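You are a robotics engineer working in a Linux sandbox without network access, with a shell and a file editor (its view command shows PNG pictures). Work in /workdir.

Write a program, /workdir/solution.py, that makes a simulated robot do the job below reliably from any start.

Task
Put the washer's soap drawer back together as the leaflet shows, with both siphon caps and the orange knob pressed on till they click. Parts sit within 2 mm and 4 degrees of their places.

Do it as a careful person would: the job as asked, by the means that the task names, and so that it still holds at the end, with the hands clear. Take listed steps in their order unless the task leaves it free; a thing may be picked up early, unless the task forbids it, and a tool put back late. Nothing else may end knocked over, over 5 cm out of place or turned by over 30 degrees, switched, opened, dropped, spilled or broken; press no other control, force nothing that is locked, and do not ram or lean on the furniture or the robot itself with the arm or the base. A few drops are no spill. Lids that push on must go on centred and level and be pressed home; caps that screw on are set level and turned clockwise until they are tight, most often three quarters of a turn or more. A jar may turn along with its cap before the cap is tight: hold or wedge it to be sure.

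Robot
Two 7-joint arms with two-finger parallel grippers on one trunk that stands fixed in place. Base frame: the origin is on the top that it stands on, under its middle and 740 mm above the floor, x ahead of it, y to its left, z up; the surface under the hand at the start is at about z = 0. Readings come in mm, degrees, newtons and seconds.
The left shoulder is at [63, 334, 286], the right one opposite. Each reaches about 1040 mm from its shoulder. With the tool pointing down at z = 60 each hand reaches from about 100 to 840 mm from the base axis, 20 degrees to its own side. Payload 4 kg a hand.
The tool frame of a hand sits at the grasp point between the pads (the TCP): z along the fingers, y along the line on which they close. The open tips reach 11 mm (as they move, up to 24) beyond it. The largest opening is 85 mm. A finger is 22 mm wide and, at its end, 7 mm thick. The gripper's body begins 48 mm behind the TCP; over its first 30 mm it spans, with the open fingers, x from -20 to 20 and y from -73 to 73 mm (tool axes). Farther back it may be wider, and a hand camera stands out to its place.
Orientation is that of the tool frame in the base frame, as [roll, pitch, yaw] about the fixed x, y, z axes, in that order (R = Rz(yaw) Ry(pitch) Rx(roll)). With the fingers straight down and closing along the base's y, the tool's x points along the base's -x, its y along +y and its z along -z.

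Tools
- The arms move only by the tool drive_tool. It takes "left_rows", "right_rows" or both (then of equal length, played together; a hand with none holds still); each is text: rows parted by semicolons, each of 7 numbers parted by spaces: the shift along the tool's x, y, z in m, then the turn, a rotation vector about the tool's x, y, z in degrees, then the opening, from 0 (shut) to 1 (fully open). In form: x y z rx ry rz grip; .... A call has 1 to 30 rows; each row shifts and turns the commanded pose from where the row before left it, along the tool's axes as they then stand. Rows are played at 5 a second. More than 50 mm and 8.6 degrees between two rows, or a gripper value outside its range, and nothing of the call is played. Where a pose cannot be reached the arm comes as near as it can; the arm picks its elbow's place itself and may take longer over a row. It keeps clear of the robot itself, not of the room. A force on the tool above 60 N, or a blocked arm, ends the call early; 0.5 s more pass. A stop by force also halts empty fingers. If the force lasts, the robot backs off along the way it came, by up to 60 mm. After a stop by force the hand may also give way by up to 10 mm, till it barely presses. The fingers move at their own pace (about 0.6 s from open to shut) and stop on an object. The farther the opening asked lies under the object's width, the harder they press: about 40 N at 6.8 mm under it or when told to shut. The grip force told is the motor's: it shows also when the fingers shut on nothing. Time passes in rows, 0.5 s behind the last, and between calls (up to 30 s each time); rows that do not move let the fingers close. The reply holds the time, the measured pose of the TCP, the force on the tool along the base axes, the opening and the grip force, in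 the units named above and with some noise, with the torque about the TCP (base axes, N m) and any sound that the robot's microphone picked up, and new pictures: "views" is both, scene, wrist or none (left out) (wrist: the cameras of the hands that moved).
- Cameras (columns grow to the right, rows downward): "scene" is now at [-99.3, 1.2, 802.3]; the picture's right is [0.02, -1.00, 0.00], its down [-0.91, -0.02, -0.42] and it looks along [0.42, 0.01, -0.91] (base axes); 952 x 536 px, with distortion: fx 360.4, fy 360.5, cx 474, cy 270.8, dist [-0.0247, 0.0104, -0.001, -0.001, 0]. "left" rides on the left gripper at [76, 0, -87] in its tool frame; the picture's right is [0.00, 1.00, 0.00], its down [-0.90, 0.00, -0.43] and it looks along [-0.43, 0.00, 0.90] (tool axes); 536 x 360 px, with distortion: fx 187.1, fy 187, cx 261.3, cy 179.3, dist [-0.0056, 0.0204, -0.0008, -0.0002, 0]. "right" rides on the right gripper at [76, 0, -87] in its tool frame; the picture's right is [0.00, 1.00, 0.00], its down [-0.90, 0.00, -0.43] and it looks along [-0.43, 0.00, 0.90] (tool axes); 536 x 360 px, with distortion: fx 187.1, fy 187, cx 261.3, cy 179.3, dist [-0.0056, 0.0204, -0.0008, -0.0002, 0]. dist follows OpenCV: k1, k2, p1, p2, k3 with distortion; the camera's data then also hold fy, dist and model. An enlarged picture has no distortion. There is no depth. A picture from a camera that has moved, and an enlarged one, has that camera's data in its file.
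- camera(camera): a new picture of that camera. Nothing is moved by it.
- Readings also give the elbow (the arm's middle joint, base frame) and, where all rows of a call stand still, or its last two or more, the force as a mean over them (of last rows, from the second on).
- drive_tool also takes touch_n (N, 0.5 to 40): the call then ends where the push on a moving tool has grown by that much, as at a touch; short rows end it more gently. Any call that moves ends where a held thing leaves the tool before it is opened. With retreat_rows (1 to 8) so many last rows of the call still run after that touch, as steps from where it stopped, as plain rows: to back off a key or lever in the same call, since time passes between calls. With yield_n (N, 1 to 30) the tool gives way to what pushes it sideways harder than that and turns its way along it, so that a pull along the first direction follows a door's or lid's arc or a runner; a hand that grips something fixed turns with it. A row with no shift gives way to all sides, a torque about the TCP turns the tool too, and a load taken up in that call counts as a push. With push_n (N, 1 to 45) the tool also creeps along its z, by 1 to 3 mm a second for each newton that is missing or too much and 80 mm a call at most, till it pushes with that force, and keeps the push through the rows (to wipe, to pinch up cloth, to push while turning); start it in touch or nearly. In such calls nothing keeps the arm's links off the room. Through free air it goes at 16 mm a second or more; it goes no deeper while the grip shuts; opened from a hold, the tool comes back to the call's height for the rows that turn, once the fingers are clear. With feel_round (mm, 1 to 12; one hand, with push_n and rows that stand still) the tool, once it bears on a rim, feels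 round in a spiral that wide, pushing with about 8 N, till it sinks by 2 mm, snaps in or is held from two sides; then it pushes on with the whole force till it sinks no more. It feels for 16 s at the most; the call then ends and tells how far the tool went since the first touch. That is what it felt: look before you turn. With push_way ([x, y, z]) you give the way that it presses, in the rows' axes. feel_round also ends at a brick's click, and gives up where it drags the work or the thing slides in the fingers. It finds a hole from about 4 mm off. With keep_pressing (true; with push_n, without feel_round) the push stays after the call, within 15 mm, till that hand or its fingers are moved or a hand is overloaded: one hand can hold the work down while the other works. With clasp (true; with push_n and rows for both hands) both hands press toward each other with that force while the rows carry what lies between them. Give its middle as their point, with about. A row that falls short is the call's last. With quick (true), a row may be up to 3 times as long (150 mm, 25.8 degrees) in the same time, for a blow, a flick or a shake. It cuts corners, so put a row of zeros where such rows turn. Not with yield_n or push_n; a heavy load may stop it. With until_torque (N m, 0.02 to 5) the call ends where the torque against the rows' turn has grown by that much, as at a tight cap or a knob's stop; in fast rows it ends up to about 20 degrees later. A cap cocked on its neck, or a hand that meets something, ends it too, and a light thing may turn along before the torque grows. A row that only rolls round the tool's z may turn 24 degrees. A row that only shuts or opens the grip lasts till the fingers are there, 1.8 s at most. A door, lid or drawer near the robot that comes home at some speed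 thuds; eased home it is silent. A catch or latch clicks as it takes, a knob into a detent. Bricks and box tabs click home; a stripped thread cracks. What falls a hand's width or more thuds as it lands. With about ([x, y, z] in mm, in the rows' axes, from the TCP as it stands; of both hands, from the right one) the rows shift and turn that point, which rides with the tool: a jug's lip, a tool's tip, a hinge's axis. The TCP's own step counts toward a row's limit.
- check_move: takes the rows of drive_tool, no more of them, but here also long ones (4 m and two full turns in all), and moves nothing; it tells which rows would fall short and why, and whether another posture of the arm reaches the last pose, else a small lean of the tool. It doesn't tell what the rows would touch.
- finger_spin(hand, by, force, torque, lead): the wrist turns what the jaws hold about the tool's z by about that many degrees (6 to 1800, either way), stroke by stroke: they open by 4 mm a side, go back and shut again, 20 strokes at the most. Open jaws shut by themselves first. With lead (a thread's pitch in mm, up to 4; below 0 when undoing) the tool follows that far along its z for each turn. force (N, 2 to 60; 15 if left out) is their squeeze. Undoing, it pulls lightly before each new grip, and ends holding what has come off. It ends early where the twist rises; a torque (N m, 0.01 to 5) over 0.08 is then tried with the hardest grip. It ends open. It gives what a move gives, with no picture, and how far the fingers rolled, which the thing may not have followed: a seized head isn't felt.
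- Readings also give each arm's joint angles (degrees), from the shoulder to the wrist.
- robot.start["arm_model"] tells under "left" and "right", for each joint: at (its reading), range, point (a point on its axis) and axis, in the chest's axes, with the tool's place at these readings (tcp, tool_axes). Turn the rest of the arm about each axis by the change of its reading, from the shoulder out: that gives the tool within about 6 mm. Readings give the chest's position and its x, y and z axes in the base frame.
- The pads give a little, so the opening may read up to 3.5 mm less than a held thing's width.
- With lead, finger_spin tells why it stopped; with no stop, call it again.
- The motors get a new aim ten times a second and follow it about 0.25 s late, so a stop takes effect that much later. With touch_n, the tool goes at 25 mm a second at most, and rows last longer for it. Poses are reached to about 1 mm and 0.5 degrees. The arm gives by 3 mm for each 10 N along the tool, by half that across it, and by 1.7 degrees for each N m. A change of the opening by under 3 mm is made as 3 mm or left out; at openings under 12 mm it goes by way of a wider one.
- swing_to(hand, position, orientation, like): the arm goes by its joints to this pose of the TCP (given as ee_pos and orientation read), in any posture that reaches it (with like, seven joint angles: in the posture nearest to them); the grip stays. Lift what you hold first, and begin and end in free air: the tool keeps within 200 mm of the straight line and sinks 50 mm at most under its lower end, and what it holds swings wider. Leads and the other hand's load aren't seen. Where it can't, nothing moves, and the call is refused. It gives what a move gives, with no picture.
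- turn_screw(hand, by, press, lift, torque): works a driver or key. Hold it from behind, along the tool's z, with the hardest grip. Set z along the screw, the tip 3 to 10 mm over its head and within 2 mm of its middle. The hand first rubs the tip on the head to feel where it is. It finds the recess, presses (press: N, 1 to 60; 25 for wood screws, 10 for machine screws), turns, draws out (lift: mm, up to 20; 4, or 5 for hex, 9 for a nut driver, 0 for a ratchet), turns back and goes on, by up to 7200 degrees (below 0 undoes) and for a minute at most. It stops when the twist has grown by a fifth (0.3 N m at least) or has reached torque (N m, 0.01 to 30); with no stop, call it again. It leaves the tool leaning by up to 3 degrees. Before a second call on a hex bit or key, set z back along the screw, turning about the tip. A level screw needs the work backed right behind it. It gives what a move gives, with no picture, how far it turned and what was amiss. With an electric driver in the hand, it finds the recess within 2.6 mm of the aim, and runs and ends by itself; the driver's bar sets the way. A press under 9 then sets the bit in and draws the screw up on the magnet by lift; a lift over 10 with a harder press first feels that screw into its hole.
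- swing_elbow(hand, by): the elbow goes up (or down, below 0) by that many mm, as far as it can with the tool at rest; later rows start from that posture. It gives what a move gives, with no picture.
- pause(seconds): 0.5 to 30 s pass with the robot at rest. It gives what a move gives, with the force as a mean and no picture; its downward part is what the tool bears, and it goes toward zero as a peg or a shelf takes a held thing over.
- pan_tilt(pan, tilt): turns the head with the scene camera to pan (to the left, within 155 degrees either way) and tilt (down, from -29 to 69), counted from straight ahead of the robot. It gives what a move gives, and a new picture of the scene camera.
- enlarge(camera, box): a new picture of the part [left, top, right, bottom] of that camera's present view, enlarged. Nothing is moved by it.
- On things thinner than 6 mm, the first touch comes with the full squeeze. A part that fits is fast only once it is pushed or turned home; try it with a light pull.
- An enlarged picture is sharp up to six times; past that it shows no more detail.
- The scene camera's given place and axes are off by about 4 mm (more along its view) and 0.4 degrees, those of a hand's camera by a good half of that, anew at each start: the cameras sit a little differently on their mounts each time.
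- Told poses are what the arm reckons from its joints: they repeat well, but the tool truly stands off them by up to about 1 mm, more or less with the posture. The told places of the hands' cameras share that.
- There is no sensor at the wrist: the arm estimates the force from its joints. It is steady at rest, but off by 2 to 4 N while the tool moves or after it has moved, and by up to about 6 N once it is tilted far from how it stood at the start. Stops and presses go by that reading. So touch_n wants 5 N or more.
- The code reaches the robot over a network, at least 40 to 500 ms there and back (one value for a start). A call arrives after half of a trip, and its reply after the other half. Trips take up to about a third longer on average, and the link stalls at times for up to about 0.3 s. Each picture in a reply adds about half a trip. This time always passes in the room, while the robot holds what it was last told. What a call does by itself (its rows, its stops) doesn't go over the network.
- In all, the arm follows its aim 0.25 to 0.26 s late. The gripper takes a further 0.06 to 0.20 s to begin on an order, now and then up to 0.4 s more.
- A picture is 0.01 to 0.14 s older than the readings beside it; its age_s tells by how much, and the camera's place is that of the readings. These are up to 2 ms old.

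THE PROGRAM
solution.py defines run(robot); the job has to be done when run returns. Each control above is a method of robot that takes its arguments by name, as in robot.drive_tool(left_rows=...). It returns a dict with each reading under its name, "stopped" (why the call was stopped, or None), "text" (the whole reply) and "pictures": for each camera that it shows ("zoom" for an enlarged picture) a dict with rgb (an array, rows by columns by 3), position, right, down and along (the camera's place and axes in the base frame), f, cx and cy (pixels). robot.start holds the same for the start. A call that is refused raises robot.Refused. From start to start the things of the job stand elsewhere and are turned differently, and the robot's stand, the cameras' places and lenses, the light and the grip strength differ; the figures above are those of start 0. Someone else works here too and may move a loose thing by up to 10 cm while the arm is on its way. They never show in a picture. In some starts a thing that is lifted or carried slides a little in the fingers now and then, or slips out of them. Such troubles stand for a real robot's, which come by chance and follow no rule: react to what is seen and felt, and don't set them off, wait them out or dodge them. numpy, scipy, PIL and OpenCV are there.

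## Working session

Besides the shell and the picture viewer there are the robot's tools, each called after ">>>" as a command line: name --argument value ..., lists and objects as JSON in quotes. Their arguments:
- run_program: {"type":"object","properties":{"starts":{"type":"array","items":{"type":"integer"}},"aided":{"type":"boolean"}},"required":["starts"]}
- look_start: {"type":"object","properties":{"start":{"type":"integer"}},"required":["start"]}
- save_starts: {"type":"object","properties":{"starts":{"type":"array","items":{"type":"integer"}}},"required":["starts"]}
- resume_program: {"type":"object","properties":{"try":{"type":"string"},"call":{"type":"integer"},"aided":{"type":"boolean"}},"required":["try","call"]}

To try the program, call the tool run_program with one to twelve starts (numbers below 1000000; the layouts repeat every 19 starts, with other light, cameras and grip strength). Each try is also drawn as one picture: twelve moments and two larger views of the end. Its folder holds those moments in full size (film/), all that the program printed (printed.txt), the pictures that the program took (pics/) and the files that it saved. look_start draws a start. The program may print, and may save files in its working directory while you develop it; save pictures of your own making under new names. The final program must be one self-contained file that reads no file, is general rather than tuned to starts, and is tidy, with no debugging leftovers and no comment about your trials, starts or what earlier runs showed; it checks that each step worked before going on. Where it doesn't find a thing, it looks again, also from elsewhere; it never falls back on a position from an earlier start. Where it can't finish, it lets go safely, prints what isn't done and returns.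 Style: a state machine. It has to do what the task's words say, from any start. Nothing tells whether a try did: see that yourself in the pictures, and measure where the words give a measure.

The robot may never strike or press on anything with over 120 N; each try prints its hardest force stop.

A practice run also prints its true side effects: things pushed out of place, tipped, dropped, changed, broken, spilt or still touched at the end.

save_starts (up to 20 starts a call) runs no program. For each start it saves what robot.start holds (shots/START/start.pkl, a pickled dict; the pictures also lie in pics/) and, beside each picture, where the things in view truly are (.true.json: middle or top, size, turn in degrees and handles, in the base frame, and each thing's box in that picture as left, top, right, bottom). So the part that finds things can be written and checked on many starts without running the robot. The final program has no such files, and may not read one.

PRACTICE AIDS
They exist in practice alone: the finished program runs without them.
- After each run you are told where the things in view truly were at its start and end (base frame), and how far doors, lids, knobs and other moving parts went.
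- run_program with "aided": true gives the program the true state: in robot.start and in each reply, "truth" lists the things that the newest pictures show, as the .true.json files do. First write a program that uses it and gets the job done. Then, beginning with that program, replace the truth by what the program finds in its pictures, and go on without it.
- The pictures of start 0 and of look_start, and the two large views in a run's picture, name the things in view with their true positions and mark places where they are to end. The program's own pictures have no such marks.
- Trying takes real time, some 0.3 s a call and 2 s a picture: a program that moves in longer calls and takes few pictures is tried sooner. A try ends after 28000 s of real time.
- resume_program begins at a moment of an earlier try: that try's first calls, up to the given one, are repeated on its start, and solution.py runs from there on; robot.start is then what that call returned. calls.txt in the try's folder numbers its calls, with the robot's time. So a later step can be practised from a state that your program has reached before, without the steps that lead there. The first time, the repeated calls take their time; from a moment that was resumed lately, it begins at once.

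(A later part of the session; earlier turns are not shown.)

```bash
cd /workdir && cat src/pa_job.py
```

```text
# -------------------------------------------------------------------- the job

TOUCH = 8.0
PRESSES = (25.0, 35.0, 45.0)
NUDGES = ((0, 0), (0, 0), (0.8, 0), (-0.8, 0), (0, 0.8), (0, -0.8))
SETBACKS_PER_PART = 6


def bearing_of(direction):
    return float(np.degrees(np.arctan2(direction[1], direction[0])))


class Job:
    """The state machine. Each state is a method that returns the next one, or None at the end."""

    def __init__(self, robot):
        self.bench = Bench(robot)
        self.setbacks = collections.Counter()
        self.first_looks = {}
        self.part = self.arm = self.grip = self.target = None
        self.misses = 0

    def run(self):
        state = self.survey
        while state:
            try:
                state = state()
            except (Setback, self.bench.robot.Refused) as setback:
                print(f"{self.part.name if self.part else 'drawer'}: {setback}")
                self.setbacks[self.part] += 1
                state = self.recover if self.setbacks[self.part] < SETBACKS_PER_PART else self.give_up

    # -- helpers

    def park(self, *arms):
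        for arm in arms or self.bench.arms:
            arm.swing(arm.rest, self.bench.obstacles(arm))

    def move(self, arm, posture):
        """Swings an arm to a posture, once the other one, if it is idle, is out of the way."""
        other = self.bench.other(arm)
        if not other.load:
            self.park(other)
        arm.swing(posture, self.bench.obstacles(arm))

    def go_round(self, arms, points, bearings, zeniths, reach, screens=NOTHING):
        """Points a hand's camera at these points from each bearing in turn, and yields its arm."""
        for bearing in bearings:
            sights = [slanting(bearing + aside, zenith) for zenith in zeniths for aside in (15, -15, 45, -45)]
            view = plan_view(self.bench, arms, points, sights, reach, screens + MAST)
            if view:
                self.move(view.arm, view.posture)
                yield view.arm

    def tool_at(self, height):
        """The tool's pose that holds the part this far above its seat."""
        return raised(self.target, height) @ invert(self.arm.held)

    def height(self):
        """How far the held part is above its seat."""
        return (self.arm.T @ self.arm.held)[2, 3] - self.target[2, 3]

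    def refit(self, arm):
        """Corrects where the part lies by the camera of the hand that is about to take it."""
        bench, part = self.bench, self.part
        picture = bench.close_up(arm, part.corners())
        fit = Fit(part.shape, part.T, [picture], (1.5, 1.5, 0.3, 0.1, 0.1, 0.3), 4, bench.screens(part))
        if fit.count > 40 and fit.support < 0.42:
            raise Setback("it has been moved")
        part.T = fit.T

    def close_on(self, arm, grip):
        """Brings the open fingers round the part, by eye and then by feel, and shuts them."""
        part = self.part
        above = backed(part.T @ grip.T, 42)
        free = arm.drive(above, 4, touch_n=TOUCH)
        if free:
            self.refit(arm)
            G = part.T @ grip.T
            arm.trim(backed(G, 42), [Z * 20], 0.7)
            free = arm.drive(G, 3, touch_n=TOUCH) or distance(arm.T, G)[0] < 3
        if free:
            arm.fingers(0)
        if not free or not grip.fits(arm.opening):
            arm.fingers(max(arm.opening, grip.opening(10)))
            arm.drive(backed(above, STANDOFF - 42), 6)
            raise Setback("the fingers missed it" if free else "the fingers met something")
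        held = invert(arm.T) @ part.T
        arm.load, arm.held = part, shift(y=-apply(held, grip.T[:3, 3])[1]) @ held
        self.arm, self.grip = arm, grip

    def fit_load(self, pictures, drift):
        """Measures how the part sits between the fingers. Tells whether it has slid there."""
        arm, part = self.arm, self.part
        before, pads, screens = arm.T @ arm.held, arm.T @ shift(z=14), self.bench.screens(part)
        fit = Fit(part.shape, before, pictures, (2, 0.7, 2, 0.7, 3, 0.7), 5, screens, pads, drift)
        if fit.support < 0.7:
            turned = [pads @ turn(Y, angle) @ invert(pads) @ before for angle in range(-90, 91, 15)]
            wide = [Fit(part.shape, T, pictures, (9, 0.7, 9, 0.7, 8, 0.7), 18, screens, pads, drift) for T in turned]
            fit = max(wide + [fit], key=lambda fit: fit.evidence)
        if fit.support < 0.45:
            raise Setback("it does not show in the fingers")
        part.T, arm.held = fit.T, invert(arm.T) @ fit.T
        slid = np.any(np.greater(part.apart(invert(self.grip.T), arm.held), (4, 7)))
        if slid:
            self.grip = Grip(invert(arm.held), self.grip.width, 0, self.grip.placing)
        return slid

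    def tub_pictures(self, arms, part=None):
        """Pictures of the tub, or of a part in or over it, with the cameras' poses set right by the tub."""
        bench, pictures = self.bench, []
        points = apply(bench.tub, [(x, y, 40) for x in (-130, 110) for y in (-90, 90)])
        for arm in arms:
            views = [bench.close_up(arm, np.vstack([points, part.corners()]) if part else points)]
            if part and part.size.max() < 150:
                views.append(bench.close_up(arm, part.corners()))
            pictures += bench.anchor(views, part)[-1:]
        return pictures

    def shows_in_place(self, part, pictures):
        """Whether the pictures show the part in its place; None if too little of it is in sight."""
        fit = Fit(part.shape, part.T, pictures, (1.5, 1.5, 2.5, 1.5, 1.5, 1.5), 5, self.bench.screens(part), drift=0.2)
        return None if fit.count < 80 else fit.support > 0.45 and self.bench.sits(part, fit.T)

    # -- states: finding

    def survey(self):
        """Finds the board, and learns how the three cameras sit on their mounts."""
        bench = self.bench
        self.park()
        for pan, tilt in ((0, 62), (0, 69), (20, 55), (-20, 55)):
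            rough = find_board(bench.turn_head(pan, tilt))
            fit = None if rough is None else Fit(STATION, rough, [bench.head], (10, 10, 6, 0.4, 0.4, 2), 20)
            if fit and fit.support > 0.4:
                break
        else:
            raise Setback("the board does not show")
        bench.tub = shift(*fit.T[:2, 3]) @ turn(Z, yaw_of(fit.T))
        pictures = [bench.overview()]
        bench.find_leaflet(pictures[0])
        centre = apply(bench.tub, [(0, 0, 40)])
        for arm in bench.arms:
            bearings = bearing_of(centre[0] - arm.chain.shoulder) + np.array([90, 180, 270])
            pictures += [bench.close_up(arm, centre, 145) for _ in self.go_round([arm], centre, bearings, [20], 270)]
        bench.mounts, bench.tub = calibrate(STATION, bench.tub, pictures)
        for picture in pictures:
            bench.learn_white(picture)
        return self.next_step

    def next_step(self):
        self.part = next((part for part in self.bench.parts if not part.placed), None)
        for arm in self.bench.arms:
            arm.whim = 1.5 * max(self.setbacks[self.part] - 1, 0)
        return self.locate if self.part else self.review

    def locate(self):
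        """Finds the loose parts with the head's camera."""
        self.park()
        self.first_looks.setdefault(self.part, self.bench.look_round())
        return self.inspect if self.part.guesses else self.search

    def inspect(self):
        """Measures the part and its near neighbours from two sides."""
        bench, part = self.bench, self.part
        points = thinned(apply(part.T, part.shape.points), 10)
        near = [p for p in bench.parts if not p.placed and p.guesses and p.solids().gaps(points).min() < 45]
        pictures = {p: [bench.close_up(None, p.corners())] for p in near}
        if part.round:
            across = part.T[:3, 2] if abs(part.T[2, 2]) < 0.8 else X
        else:
            across = np.cross(Z, part.T[:3, np.argmax(part.size)])
        bearings = bearing_of(across) + np.array([0, 180])
        for arm in self.go_round(bench.arms, points, bearings, (38, 22), 185 + part.size.max() / 5, bench.screens(part)):
            for p in near:
                pictures[p].append(bench.close_up(arm, p.corners()))
            if part.shape is LONG:
                pictures[part].append(bench.close_up(arm, part.middle(), 48))
        fits = {p: bench.measure(p, p.guesses, pictures[p]) for p in near}
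        for p, fit in fits.items():
            if fit.support > 0.5:
                p.T = p.canonical(fit.T)
        return self.choose if fits[part].support > 0.7 else self.search

    def search(self):
        """Looks from three sides, wherever something of it may show, for a part that does not lie as expected."""
        bench, part = self.bench, self.part
        seeds = [T for T in (part.T, part.lost_at) if T is not None]
        part.lose(part.lost_at)
        self.park()
        spots = bench.spots(part, bench.overview(), self.first_looks[part])
        spots += [apply(bench.settle(part.shape, T), part.shape.middle) + 20 * Z for T in seeds]
        spots += [spot for arm in bench.arms for spot in bench.spots(part, bench.overview(arm))]
        tried, half = [], 30 + part.size.max() / 2
        for spot in spots:
            if len(tried) == 4 or any(np.linalg.norm(spot - other) < 0.6 * half for other in tried):
                continue
            tried.append(spot)
            points = spot + 15 * np.vstack([np.eye(3), -np.eye(3)])
            arms = self.go_round(bench.arms, points, (0, 120, 240), (25, 14), 190 + half, bench.screens(part))
            pictures = [bench.close_up(arm, spot, half) for arm in itertools.chain([None], arms)]
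            guesses = hunt(part, [bench.clues(part, picture, spot) for picture in pictures], spot, seeds + [bench.seat(part)])
            fit = bench.measure(part, guesses, pictures)
            if fit.support > 0.58:
                part.T = part.canonical(fit.T)
                return self.choose
        raise Setback("it does not show")

    # -- states: fetching

    def choose(self):
        """Goes to the part to take it, unless it has fallen into its place."""
        bench, part = self.bench, self.part
        for arm in bench.arms:
            arm.clicked = False
        if bench.sits(part, part.T):
            self.target = bench.seat(part)
            return self.reach_over if part.round else self.check
        pick = plan_pick(bench, part)
        if not pick:
            raise Setback("there is no room for the fingers")
        self.arm, self.grip = pick.arm, pick.grip
        self.arm.fingers(pick.opening)
        self.move(pick.arm, pick.posture)
        self.refit(pick.arm)
        return self.take

    def take(self):
        arm = self.arm
        self.close_on(arm, self.grip)
        start = arm.T
        arm.drive(raised(start, 16), 3)
        arm.drive(raised(start, LIFT), 10)
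        return self.carry if self.grip.placing else self.hand_over

    def hand_over(self):
        """Passes a part that did not stand upright to the other hand, which takes it by its top."""
        bench, part = self.bench, self.part
        giver, giving, taker = self.arm, self.grip, bench.other(self.arm)
        self.park(taker)
        plan = plan_hand_over(bench, giver, part, giving, {})
        if not plan:
            return self.set_down
        self.move(giver, plan.giving)
        part.T = giver.T @ giver.held
        if self.fit_load([bench.close_up(giver, part.corners(), 25)], 0):
            return self.hand_over
        taker.fingers(plan.grip.opening(12))
        self.move(taker, plan.taking)
        if self.fit_load([bench.close_up(arm, part.corners(), 20) for arm in bench.arms], 1.0):
            return self.hand_over
        self.close_on(taker, plan.grip)
        giver.load = None
        giver.fingers(giving.opening(10))
        giver.drive(backed(giver.T, STANDOFF), 8)
        return self.carry

    def carry(self):
        """Brings the part over its seat, and the other hand's camera beside it."""
        bench, part, arm = self.bench, self.part, self.arm
        place = plan_place(bench, arm, part, arm.held, self.grip)
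        if not place:
            return self.set_down
        self.target, self.misses = place.T, 0
        self.move(arm, place.posture)
        arm.drive(self.tool_at(part.travel + 30), 8)
        part.T = arm.T @ arm.held
        points = thinned(apply(raised(self.target, part.travel + HOVER), part.shape.points), 10)
        bearings = sorted(range(0, 360, 30), key=lambda a: abs(slanting(a, 90) @ arm.T[:3, 0]))[:10]
        sights = [slanting(a, zenith) for a in bearings for zenith in (58, 70)]
        screens = arm.shape().solids.moved(self.tool_at(part.travel + HOVER)) + bench.screens(part)
        sweep = sum((arm.shape().solids.moved(self.tool_at(h)) for h in (0, part.travel + STANDOFF)), NOTHING)
        view = plan_view(bench, [bench.other(arm)], points, sights, 270, screens, sweep)
        if view:
            self.move(view.arm, view.posture)
        return self.align

    # -- states: fitting

    def align(self):
        """Lines the part up just over its guides."""
        bench, arm, part = self.bench, self.arm, self.part
        for _ in range(5):
            arm.fingers(0)
            part.T = arm.T @ arm.held
            if self.fit_load(self.tub_pictures([*bench.arms, None], part), 0.2):
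                seated = self.tool_at(0)
                if distance(arm.T, seated)[1] > 8 or room(self.grip.opening(8), [seated], bench.things(part)) < 1:
                    arm.drive(raised(arm.T, STANDOFF), 8)
                    return self.carry
            goal = shift(*NUDGES[self.misses]) @ self.tool_at(part.travel + HOVER)
            feet = apply(arm.held, [(x, y, 0) for x in (part.shape.low[0], part.shape.high[0])
                                    for y in (part.shape.low[1], part.shape.high[1])])
            close = np.linalg.norm(apply(arm.T, feet) - apply(goal, feet), axis=1).max() < 2.5
            if not close and not arm.drive(goal, 4, touch_n=TOUCH):
                raise Setback("it met something above its place")
            arm.trim(goal, feet)
            if close:
                return self.insert
        raise Setback("it does not come to rest over its place")

    def insert(self):
        """Lowers the part by feel."""
        arm, part = self.arm, self.part
        arm.drive(raised(arm.T, -self.height() - 5), 1.5, touch_n=TOUCH)
        return self.release if self.height() < (part.travel - 4 if part.round else 3) else self.back_out

    def back_out(self):
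        self.arm.drive(raised(self.arm.T, self.part.travel + HOVER - self.height()), 3)
        self.misses += 1
        if self.misses == len(NUDGES):
            raise Setback("it does not go into its place")
        return self.align

    def release(self):
        arm, part = self.arm, self.part
        part.T, arm.load = raised(self.target, max(self.height(), 0) if part.round else 0), None
        arm.fingers(self.grip.opening(8))
        arm.drive(backed(arm.T, 35), 4)
        arm.drive(raised(arm.T, STANDOFF - 35), 10)
        return self.press if part.round and not arm.clicked else self.check

    def reach_over(self):
        """Brings a hand over a cap or the knob that sits loose on its post."""
        bench, part = self.bench, self.part
        tips = Grip(pose(Z * (part.size[2] + tip_reach(0)), DOWN[:3, :3]), 0, 0, True)
        place = next(reachable(bench, [plan_place(bench, arm, part, invert(tips.T), tips) for arm in bench.arms]), None)
        if not place:
            raise Setback("no hand reaches its post")
        self.arm = place.arm
        self.move(place.arm, place.posture)
        return self.press

    def press(self):
        """Presses a cap or the knob on with the shut fingertips, harder each time, till it clicks."""
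        arm, part = self.arm, self.part
        upright = Rotation.align_vectors([-Z], [arm.T[:3, 2]])[0].as_matrix() @ arm.T[:3, :3]
        home = pose(apply(self.target, Z * (part.size[2] + tip_reach(0))), upright)
        above = raised(home, part.T[2, 3] - self.target[2, 3] + HOVER)
        arm.fingers(0)
        arm.drive(above, 8)
        arm.trim(above, [Z * 24], 0.8)
        arm.drive(raised(home, -7), 1.5, touch_n=TOUCH)
        for force in PRESSES if arm.T[2, 3] > home[2, 3] - 3 else ():
            if not arm.clicked:
                arm.press(force)
        arm.drive(raised(arm.T, STANDOFF), 8)
        if not arm.clicked:
            raise Setback("it does not click")
        part.T = self.target
        return self.check

    def check(self):
        """Measures whether the part sits in its place."""
        if not self.shows_in_place(self.part, self.tub_pictures([*self.bench.arms, None], self.part)):
            raise Setback("it does not sit in its place")
        self.part.T, self.part.placed = self.target, True
        return self.next_step

    def review(self):
        """Looks the finished drawer over from both sides and from the head."""
        bench = self.bench
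        arms = self.go_round(bench.arms, apply(bench.tub, [(0, 0, 50)]), (90, 270), (25, 15), 280)
        pictures = self.tub_pictures(arms)
        self.park()
        pictures += self.tub_pictures([None])
        for part in bench.parts:
            if self.shows_in_place(part, pictures) is False:
                self.part, part.placed = part, False
                raise Setback("it has left its place")
        print("The soap drawer is together.")

    # -- states: setbacks

    def set_down(self):
        """Lays the part on a free spot, to take it anew."""
        self.lay_down(self.arm)
        raise Setback("laid down to be taken anew")

    def lay_down(self, arm):
        place = plan_set_down(self.bench, arm)
        if not place:
            raise Setback("there is no free spot")
        self.move(arm, place.posture)
        G = place.T @ invert(arm.held)
        if arm.drive(raised(G, 25), 5, touch_n=TOUCH):
            arm.drive(raised(G, -8), 1.5, touch_n=TOUCH)
        part, arm.load = arm.load, None
        part.T, part.tumbled = place.T, True
        arm.fingers(min(arm.opening + 14, 85))
        arm.drive(backed(arm.T, 40), 5)
        arm.drive(raised(arm.T, LIFT - 40), 10)

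    def clear_hands(self):
        """Lifts both hands clear and lays down what they still hold."""
        for arm in self.bench.arms:
            if arm.T[2, 3] < 140:
                arm.drive(raised(arm.T, 150 - arm.T[2, 3]), 5)
        for arm in self.bench.arms:
            if arm.load:
                self.lay_down(arm)

    def recover(self):
        self.clear_hands()
        return self.next_step if self.bench.white else self.survey

    def give_up(self):
        for step in (self.clear_hands, self.park):
            try:
                step()
            except (Setback, self.bench.robot.Refused) as setback:
                print(setback)
        print("Not done:", ", ".join(part.name for part in self.bench.parts if not part.placed))


def run(robot):
    Job(robot).run()
```

```bash
cd /workdir && cat src/p7_arm.py src/p8_bench.py
```

```text
# ------------------------------------------------------------------- the arms

class Setback(Exception):
    """A step did not work as planned; the job decides how to go on."""


@functools.lru_cache(maxsize=None)
def gripper(opening):
    """The hand at this opening, in its tool frame."""
    h, t = opening / 2, tip_reach(opening)
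    bodies = [Block((-20, 20), (-42, 42), (-90, -48)), Block((-58, -30), (-15, 15), (-110, -80)),
              Block((20, 102), (-18, 18), (-120, -90)), Block((0, 78), (-47, 47), (-190, -142)),
              Round((0, 0), (46, 46), (-310, -142)), Round((0, 0), (38, 38), (-142, -90))]
    for s in SIDES:
        bodies += [Block((-11, 11), (s * h, s * (h + 7)), (t - 37.5, t)),
                   Block((-8, 8), (s * (h + 7), s * (h + 13.5)), (t - 37.5, t - 6)),
                   Block((-14, 14), (s * (h + 1), s * (h + 32)), (t - 55, t - 38)),
                   Block((-19.5, 19.5), (s * 6, s * (h + 14)), (-78, t - 43)),
                   Block((-14, 14), (s * 30, s * max(70, h + 32)), (-90, t - 50))]
    return Shape(bodies, spacing=5.0)


def thinned(points, cell):
    """One of the points from each cube of this size."""
    return points[np.unique(np.floor(points / cell), axis=0, return_index=True)[1]]


def rod(a, b, radius):
    z = unit(b - a)
    x = unit(np.cross(z, np.eye(3)[np.argmin(np.abs(z))]))
    body = Round((0, 0), (radius, radius), (-0.8 * radius, np.linalg.norm(b - a) + 0.8 * radius))
    return Solids.of([body]).moved(pose(a, np.stack([x, np.cross(z, x), z], 1)))


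def zyz(R):
    """Both sets of z-y-z angles for each rotation matrix."""
    first = np.degrees(np.stack([np.arctan2(R[:, 1, 2], R[:, 0, 2]), np.arccos(np.clip(R[:, 2, 2], -1, 1)),
                                 np.arctan2(R[:, 2, 1], -R[:, 2, 0])], 1))
    return first, first * (1, -1, 1) + (180, 0, 180)


class Chain:
    """Kinematics of a seven-joint arm with a ball shoulder and a ball wrist."""

    SWIVELS = np.radians(np.arange(-75, 76, 15))
    LINK_RADII = np.array([58, 52, 52, 52, 52, 58, 52, 50, 50, 50])

    def __init__(self, model, chest):
        points, axes = np.array(model["point"], float), unit(model["axis"])
        tool = pose(model["tcp"], np.array(model["tool_axes"]).T)
        for i in reversed(range(7)):
            back = shift(*points[i]) @ turn(axes[i], -model["at"][i]) @ shift(*-points[i])
            points[i + 1:], axes[i + 1:], tool = apply(back, points[i + 1:]), axes[i + 1:] @ back[:3, :3].T, back @ tool
        self.points, self.axes = points + chest, np.round(axes)
        self.tool = pose(tool[:3, 3] + chest, np.round(tool[:3, :3]))
        self.limits = np.array(model["range"], float)
        self.shoulder = np.r_[self.points[0, :2], self.points[1, 2]]
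        self.upper, self.fore, self.hand = np.diff(np.r_[self.points[[1, 3, 5], 2], self.tool[2, 3]])

    def forward(self, postures):
        """The tool's poses, and the centres of balls that fill the links, for rows of joint angles."""
        postures = np.atleast_2d(postures)
        G, joints = np.tile(np.eye(4), (len(postures), 1, 1)), []
        for point, axis, angles in zip(self.points, self.axes, postures.T):
            joints.append(G[:, :3, :3] @ point + G[:, :3, 3])
            link = np.tile(np.eye(4), (len(postures), 1, 1))
            link[:, :3, :3] = Rotation.from_rotvec(np.outer(angles, axis), degrees=True).as_matrix()
            link[:, :3, 3] = point - link[:, :3, :3] @ point
            G = G @ link
        balls = np.concatenate([np.linspace(joints[1], joints[3], 6), np.linspace(joints[3], joints[5], 5)[1:]])
        return G @ self.tool, balls.swapaxes(0, 1)

    def inverse(self, T):
        """Joint angles for a tool pose, for each swivel of the elbow, and their room to the limits."""
        line = T[:3, 3] - self.hand * T[:3, 2] - self.shoulder
        span, u = np.linalg.norm(line), unit(line)
        bend = np.arccos(np.clip((span ** 2 - self.upper ** 2 - self.fore ** 2) / (2 * self.upper * self.fore), -1, 1))
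        up = unit(Z - u * u[2])
        along = np.clip((span ** 2 + self.upper ** 2 - self.fore ** 2) / (2 * span * self.upper), -1, 1)
        out = np.outer(np.cos(self.SWIVELS), up) + np.outer(np.sin(self.SWIVELS), np.cross(u, up))
        z = along * u + np.sqrt(1 - along ** 2) * out
        x = np.sqrt(1 - along ** 2) * u - along * out
        shoulder = np.stack([x, np.cross(z, x), z], 2)
        wrist = (shoulder @ spin(Y * np.degrees(bend))).swapaxes(1, 2) @ T[:3, :3] @ self.tool[:3, :3].T
        elbow = np.full((len(z), 1), np.degrees(bend))
        postures = np.vstack([np.hstack([a, elbow, b]) for a in zyz(shoulder) for b in zyz(wrist)])
        postures = (postures * self.axes.sum(1) + 180) % 360 - 180
        room = np.minimum(postures - self.limits[:, 0], self.limits[:, 1] - postures) * (0.3, 1, 0.3, 1.5, 0.3, 1, 0.4)
        return postures, np.minimum(room.min(1), postures[:, 3] - 15)

    def refine(self, posture, T):
        """Corrects a posture from `inverse` for the small sideways offsets of the links."""
        for _ in range(3):
            tools = self.forward(posture + np.vstack([np.zeros(7), np.eye(7)]) / 10)[0]
            misses = np.c_[tools[:, :3, 3] - T[:3, 3], 5 * spin_vector(tools[:, :3, :3] @ T[:3, :3].T)]
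            posture = posture - np.linalg.lstsq(10 * (misses[1:] - misses[0]).T, misses[0], rcond=None)[0]
        return posture


class Arm:
    """One arm: its readings, its camera and its moves.

    `held` is the pose of its `load` in the tool frame. `whim` blurs the costs of
    its postures, so that a step that failed is tried in another way.
    """

    REST = {"left": (-35, 0, 0, 80, 0, 100, 0), "right": (0, 0, 0, 80, 0, 100, 0)}

    def __init__(self, robot, name):
        self.robot, self.name = robot, name
        self.chain = Chain(robot.start["arm_model"][name], np.array(robot.start["chest position"]))
        self.rest = np.array(self.REST[name], float)
        self.load, self.held, self.clicked = None, None, False
        self.whim, self.random = 0.0, np.random.default_rng(0)
        self.read(robot.start)
        self.asked = 85.0
        self.view = Picture(robot.start["pictures"][name])
        self.camera = invert(self.T) @ self.view.told

    def read(self, reply):
        self.T = pose(reply[self.name + "_ee_pos"],
                      Rotation.from_euler("xyz", reply[self.name + "_orientation"], degrees=True).as_matrix())
        self.joints = np.array(reply[self.name + "_joint angles"], float)
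        self.opening = reply[self.name + "_width"]
        heard = reply["text"].partition("heard:")[2].partition("\n")[0]
        self.clicked |= "snap" in heard or "click" in heard
        if self.load and self.opening < 0.8:
            self.load.lose(self.T @ self.held)
            self.load = None
            raise Setback("it slipped out of the fingers")
        return reply

    def stands_at(self, posture):
        tools, balls = self.chain.forward([self.joints, posture])
        return np.abs(balls[0] - balls[1]).max() < 10 and max(distance(*tools)) < 3

    def shape(self):
        return gripper(round(max(self.opening, 0)))

    def pedestal(self):
        return rod(self.chain.shoulder * (1, 1, 0), self.chain.shoulder, 54)

    def solids(self, joints=None):
        """The whole arm as it stands, or in another posture."""
        tools, balls = self.chain.forward(self.joints if joints is None else joints)
        tool = self.T if joints is None else tools[0]
        return (self.shape().solids.moved(tool) + self.pedestal()
                + rod(balls[0, 0], balls[0, 5], 55) + rod(balls[0, 5], balls[0, -1], 50))

    def outline(self):
        """Points on the hand and on what it holds, in the tool frame."""
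        points = self.shape().points
        if self.load:
            points = np.vstack([points, apply(self.held, self.load.shape.points)])
        return thinned(points, 14)

    # -- planning

    def link_room(self, postures, obstacles):
        """How far the links keep from the obstacles in each posture."""
        balls = self.chain.forward(postures)[1][:, 1:]
        gaps = obstacles.gaps(balls.reshape(-1, 3), 120).reshape(len(balls), -1)
        return (gaps - Chain.LINK_RADII[1:]).min(1)

    def hand_room(self, postures, points, obstacles):
        """How far the hand keeps from the obstacles and from its own upper arm in each posture."""
        tools, balls = self.chain.forward(postures)
        placed = points @ tools[:, :3, :3].swapaxes(1, 2) + tools[:, None, :3, 3]
        gaps = (obstacles + self.pedestal()).gaps(placed.reshape(-1, 3), 40).reshape(len(tools), -1)
        own = np.linalg.norm(placed[:, ::3, None] - balls[:, None, :6], axis=3) - Chain.LINK_RADII[:6]
        return np.minimum(gaps.min(1), own.min((1, 2)))

    def posture(self, poses, obstacles, start=None):
        """Cost and joint angles of the best posture for the first pose that can drive on through the others."""
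        postures, room = self.chain.inverse(poses[0])
        paths = [postures]
        for T in poses[1:]:
            following, more = self.chain.inverse(T)
            room = np.where(np.abs(following - paths[-1]).max(1) < 60, np.minimum(room, more), -1)
            paths.append(following)
        swivel = np.tile(np.abs(Chain.SWIVELS), 4)
        travel = np.abs(postures - (self.joints if start is None else start))
        costs = travel.max(1) / 120 + travel.sum(1) / 600 + swivel + 6 / np.maximum(room, 0.1) + 3 * (postures[:, 5] < 0)
        valid = np.flatnonzero(room > 3)
        if not len(valid):
            return np.inf, None
        clear = self.link_room(np.vstack([p[valid] for p in paths]), obstacles).reshape(len(paths), -1).min(0)
        costs = np.where(clear > 18, costs[valid] + 30 / np.maximum(clear, 1), np.inf)
        best = np.argmin(costs)
        if not np.isfinite(costs[best]):
            return np.inf, None
        return costs[best] + self.whim * self.random.random(), self.chain.refine(postures[valid[best]], poses[0])

    def route(self, goal, obstacles, detour=0, attempts=400):
        """Postures that lead to the goal by straight, clear joint moves, or None. Each `detour` gives others."""
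        points = self.outline()
        ends = np.array([self.joints, goal])
        links = min(15, self.link_room(ends, obstacles).min() - 3)
        hand = min(22, self.hand_room(ends, points, obstacles).min() - 2)

        def clear(a, b):
            between = np.linspace(a, b, int(np.abs(b - a).max() / 2) + 2)
            return all(self.link_room(part, obstacles).min() > links and self.hand_room(part, points, obstacles).min() > hand
                       for part in (between[2::5], between) if len(part))

        if not detour and clear(*ends):
            return [goal]
        random = np.random.default_rng(detour)
        from_start, from_goal = [], []
        for attempt in range(attempts):
            centre = (ends.mean(0), ends[0], ends[1], (ends.mean(0) + self.rest) / 2)[attempt % 4]
            via = np.clip(centre + random.normal(size=7) * (6 + 4 * detour + attempt / 10), *(self.chain.limits + (8, -8)).T)
            if self.link_room(via, obstacles)[0] < 25 or self.hand_room(via, points, obstacles)[0] < 35:
                continue
            first, last = clear(ends[0], via), clear(via, goal)
            if first and last:
                return [via, goal]
            if first or last:
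                for other in (from_goal if first else from_start)[-2:] if attempt > 60 else ():
                    if clear(via, other):
                        return [via, other, goal] if first else [other, via, goal]
                (from_start if first else from_goal).append(via)
        return None

    # -- moving

    def swing(self, goal, obstacles):
        """Goes to a posture through free air; where the robot refuses a route, it tries others."""
        for attempt in range(5):
            if self.stands_at(goal):
                return
            route = self.route(goal, obstacles, attempt)
            if route is None:
                break
            try:
                for posture in route:
                    self._swing_straight(posture)
                return
            except self.robot.Refused:
                pass
        raise Setback(f"the {self.name} arm finds no clear way")

    def _swing_straight(self, goal):
        tools = self.chain.forward(np.linspace(self.joints, goal, 21))[0]
        places = tools[:, :3, 3]
        bow = np.linalg.norm(places - np.linspace(places[0], places[-1], 21), axis=1).max()
        if bow > 140 or places[:, 2].min() < min(places[0, 2], places[-1, 2]) - 30:
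            self._swing_straight((self.joints + goal) / 2)
            return self._swing_straight(goal)
        reply = self.read(self.robot.swing_to(hand=self.name, position=places[-1].tolist(),
                                              orientation=roll_pitch_yaw(tools[-1]), like=goal.tolist()))
        if reply["stopped"]:
            raise Setback(f"a swing was stopped: {reply['stopped']}")

    def play(self, rows, **options):
        """Plays rows of shift (mm) and turn at the opening last asked for."""
        for first in range(0, len(rows), 30):
            text = "; ".join(" ".join(f"{v:.6f}" for v in (*np.divide(row[:3], 1000), *row[3:], self.asked / 85))
                             for row in rows[first:first + 30])
            reply = self.read(self.robot.drive_tool(**{self.name + "_rows": text}, **options))
            if reply["stopped"]:
                break
        return reply

    def drive(self, goal, step=12.0, **options):
        """Goes straight to a pose, `step` mm a row. Tells whether nothing stopped it."""
        length, angle = distance(self.T, goal)
        count = int(max(length / step, angle / 4)) + 1
        poses = [blend(self.T, goal, i / count) for i in range(count + 1)]
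        steps = [invert(a) @ b for a, b in zip(poses, poses[1:])]
        return not self.play([np.r_[S[:3, 3], spin_vector(S[:3, :3])] for S in steps], **options)["stopped"]

    def trim(self, goal, probes, tolerance=0.5):
        """Nudges the tool till these points of the tool frame lie, seen from above, as they do at the goal."""
        for _ in range(8):
            misses = apply(self.T, probes) - apply(goal, probes)
            if np.linalg.norm(misses * (1, 1, 0.3), axis=1).max() < tolerance and distance(self.T, goal)[1] < 0.6:
                break
            self.drive(blend(self.T, goal, 0.8) if distance(self.T, goal)[0] < 1.5 else goal, 4)
            tolerance *= 1.07

    def fingers(self, opening):
        self.asked = float(opening)
        self.play([np.zeros(6)])

    def press(self, force):
        self.play([np.zeros(6)] * 6, push_n=force)


# ------------------------------------------------------- what the robot knows

def best(fits):
    return max(fits, key=lambda fit: fit.support)


class Bench:
    """The cameras, the tub, the parts, and all that stands in the arms' way."""

    HEAD_TILT = 62

    def __init__(self, robot):
        self.robot = robot
        self.arms = [Arm(robot, name) for name in ("left", "right")]
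        self.parts = leaflet_parts()
        self.head = Picture(robot.start["pictures"]["scene"])
        self.tub = self.leaflet = None
        self.mounts, self.white = {}, {}

    def other(self, arm):
        return self.arms[arm is self.arms[0]]

    def seat(self, part):
        return self.tub @ part.seat

    # -- solids

    def furniture(self):
        solids = MAST + BOOM
        if self.tub is not None:
            solids += (TABLE + AIRER + STATION.solids).moved(self.tub)
        return solids if self.leaflet is None else solids + LEAFLET.solids.moved(self.leaflet)

    def things(self, *but):
        """The furniture and the parts that lie about or sit in the tub."""
        skipped = (*but, *(arm.load for arm in self.arms))
        return sum((part.solids() for part in self.parts if part not in skipped), self.furniture())

    def obstacles(self, arm, parked=False):
        """All that is in an arm's way, with the other arm as it stands or once it is parked."""
        other = self.other(arm)
        if parked:
            return self.things() + other.solids(other.rest)
        load = other.load.shape.solids.moved(other.T @ other.held) if other.load else NOTHING
        return self.things() + other.solids() + load

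    def screens(self, part):
        """What may hide a part from a camera, beside the robot itself."""
        station = Solids.of(TUB_BODIES + CLEATS + RACKS).moved(self.tub)
        return sum((other.solids() for other in self.parts if other is not part), station)

    def ground(self, points):
        """The height of the table, the board or the tub's floor under these points."""
        x, y, _ = apply(invert(self.tub), points).T
        return self.tub[2, 3] + np.select([(abs(x) < 107) & (abs(y) < 82), (abs(x + 10) < 140) & (abs(y) < 360)], [TUB_FLOOR, BOARD_TOP])

    def settle(self, shape, T):
        """The pose with the shape set down on the ground."""
        return raised(T, self.ground(apply(T, shape.middle)) - apply(T, shape.corners)[:, 2].min())

    def on_table(self, points):
        local = apply(invert(self.tub), points)[..., :2]
        return np.all((local > TABLE.low[0, :2]) & (local < TABLE.high[0, :2]), -1)

    # -- pictures

    def turn_head(self, pan=0, tilt=HEAD_TILT):
        reply = self.robot.pan_tilt(pan=pan, tilt=tilt)
        self.head = self._picture(reply["pictures"]["scene"], "scene")
        return self.head

    def _picture(self, data, camera):
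        cover = MAST + self.arms[0].solids() + self.arms[1].solids()
        return Picture(data, self.mounts.get(camera), cover, camera)

    def close_up(self, arm, points, margin=12.0):
        """An enlarged picture of these points, by a hand's camera or (with no arm) the head's."""
        camera = arm.name if arm else "scene"
        view, told = (arm.view, arm.T @ arm.camera) if arm else (self.head, self.head.told)
        T = told @ self.mounts.get(camera, np.eye(4))
        points = np.reshape(points, (-1, 3))
        pixels = view.project(points, T)
        frame = np.array([view.width, view.height])
        border = margin * view.focal[0] / max((points.mean(0) - T[:3, 3]) @ T[:3, 2], 50)
        size = frame * np.clip(np.max((np.ptp(pixels, axis=0) + 2 * border) / frame), 1 / 6, 1)
        corner = np.clip((pixels.min(0) + pixels.max(0) - size) / 2, 0, frame - size)
        box = [int(round(v)) for v in (*corner, *(corner + size))]
        return self._picture(self.robot.enlarge(camera=camera, box=box)["pictures"]["zoom"], camera)

    def overview(self, arm=None):
        """A picture of the board and the table round it."""
        return self.close_up(arm, apply(self.tub, [(x, y, 0) for x in (-260, 200) for y in (-440, 440)]), 0)

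    def learn_white(self, picture):
        floor = np.array([[(x, y, TUB_FLOOR) for x in range(-80, 90, 8)] for y in range(-64, 70, 8)], float)
        colours = sample(picture.blurred(1.0), picture.project(apply(self.tub, floor)))
        self.white[picture.camera] = np.percentile(colours.reshape(-1, 3), 75, axis=0)

    # -- finding

    def find_leaflet(self, picture):
        guesses = [self.tub @ shift(160, y, 2.5) @ turn(Y, 30) for y in range(-120, 121, 40)]
        tub = TUB.solids.moved(self.tub)
        self.leaflet = best(Fit(LEAFLET, T, [picture], (12, 25, 0.1, 0.1, 0.1, 2.5), 35, tub) for T in guesses).T

    def _unsure(self, part, picture):
        """Pixels that can't show the part, or that may have its colour for another reason."""
        pale = ("white", "grey")
        alike = pale if part.colour in pale else (part.colour,)
        solids = sum((p.solids() for p in self.parts if p is not part and p.colour in alike),
                     picture.cover + LEAFLET.solids.moved(self.leaflet))
        if part.colour in pale:
            solids += TUB.solids.moved(self.tub)
        rows, columns = np.mgrid[:picture.height:4, :picture.width:4]
        beyond = ~self.on_table(picture.on_level(np.c_[columns.ravel(), rows.ravel()], 0)).reshape(rows.shape)
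        beyond = beyond.repeat(4, 0).repeat(4, 1)[:picture.height, :picture.width]
        return (grown(paint(picture, solids), 2) > 0) | beyond

    def clues(self, part, picture, spot):
        likeness = colour_map(picture, part.colour, self.white[picture.camera])
        field = np.where(self._unsure(part, picture), np.minimum(2 * likeness - 1, 0), 2 * likeness - 1).astype(np.float32)
        known = [(p.shape, p.T) for p in self.parts if p is not part and p.T is not None] + [(STATION, self.tub)]
        return Clues(picture, field, known, self.screens(part) + picture.cover, spot)

    def find(self, part, picture):
        """The poses at which this picture may show the part, the likeliest first."""
        likeness = colour_map(picture, part.colour, self.white[picture.camera])
        search = Search(picture, part, likeness, self._unsure(part, picture), self.settle)
        screens = self.screens(part)

        def rated(T):
            fit = Fit(part.shape, T, [picture], (4, 4, 0.3, 4, 4, 6), 8, screens)
            return min(fit.support, fit.count / 40) + search.agreement(fit.T) + 0.1 * fit.T[2, 2] * (part.shape is not CAP), fit.T

        options = sorted(map(rated, search.guesses()), key=lambda option: -option[0])
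        random = np.random.default_rng(0)
        for attempt in range(24):
            if not options or options[0][0] > 1.6:
                break
            T = options[attempt % 3 % len(options)][1]
            shaken = about(apply(T, part.shape.middle), twist(random.normal(size=6) * (4, 4, 0, 6, 6, 3))) @ T
            options = sorted(options + [rated(self.settle(part.shape, shaken))], key=lambda option: -option[0])
        self.scores = [round(o[0], 2) for o in options[:6]]
        return part.distinct([T for score, T in options if score > max(1.0, options[0][0] - 0.3)])

    def look_round(self):
        """Finds the leaflet and all loose parts anew in the head's picture, the large ones first."""
        picture = self.overview()
        self.find_leaflet(picture)
        loose = {part: part.T for part in self.parts if not part.placed}
        for part in loose:
            part.T = None
        for part in sorted(loose, key=lambda part: -part.area):
            part.guesses = self.find(part, picture)
            part.T = part.guesses[0] if part.guesses else loose[part]
        return picture

    def spots(self, part, picture, earlier=None):
        """Where a picture shows the part's colour though no other thing has it, or though it didn't earlier."""
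        fresh = ~self._unsure(part, picture)
        if earlier:
            fresh |= np.abs(picture.blurred(1.5) - earlier.blurred(1.5)).max(2) > 14
        mask = fresh & (colour_map(picture, part.colour, self.white[picture.camera]) > 0.5)
        _, _, stats, centres = cv2.connectedComponentsWithStats(ndimage.binary_opening(mask, np.ones((3, 3))).astype(np.uint8))
        places = picture.on_level(centres, 30)
        return [places[i] for i in 1 + np.argsort(-stats[1:, 4])[:3]
                if stats[i, 4] > 0.03 * part.area * picture.scale(places[i]) ** 2 and self.on_table(places[i])]

    # -- measuring

    def measure(self, part, guesses, pictures):
        """The best fit to these pictures, of the guesses and of their look-alikes."""
        screens = self.screens(part)

        def fitted(T, spread, reach):
            return Fit(part.shape, T, pictures, spread, reach, screens, drift=1.0)

        fit = best(fitted(T, (5, 5, 5, 6, 6, 5), 10) for T in guesses)
        random = np.random.default_rng(0)
        for _ in range(8):
            if fit.support < 0.65:
                shaken = about(apply(fit.T, part.shape.middle), twist(random.normal(size=6) * 5)) @ fit.T
                fit = best([fit, fitted(shaken, (5, 5, 5, 6, 6, 5), 10)])
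        rivals = [fitted(T, (1.5, 1.5, 1.5, 2, 2, 2), 3) for T in part.look_alikes(fit.T)]
        self.scores = [round(rival.evidence) for rival in rivals]
        return max(rivals, key=lambda rival: rival.evidence)

    def sits(self, part, T):
        """Whether the part, at this pose, is in its place; a cap or the knob may still want pressing."""
        local = invert(self.seat(part)) @ part.canonical(T)
        rise = np.clip(local[2, 3], -2, part.travel - 4 if part.round else 0)
        off, angle = part.apart(raised(local, -rise), np.eye(4))
        return off < 2.5 and angle < (8 if part.round else 3.5)

    def anchor(self, pictures, part):
        """Corrects the pose of pictures from one viewpoint by the tub in the first of them."""
        screens = sum((p.solids() for p in self.parts if p.placed or p is part), NOTHING)
        fit = Fit(TUB, self.tub, pictures[:1], (1.5, 1.5, 1.5, 0.4, 0.4, 0.4), 4, screens)
        if fit.support < 0.4 or fit.count < 100:
            return []
        for picture in pictures:
            picture.remount(invert(picture.told) @ self.tub @ invert(fit.T) @ picture.T)
        return pictures
```

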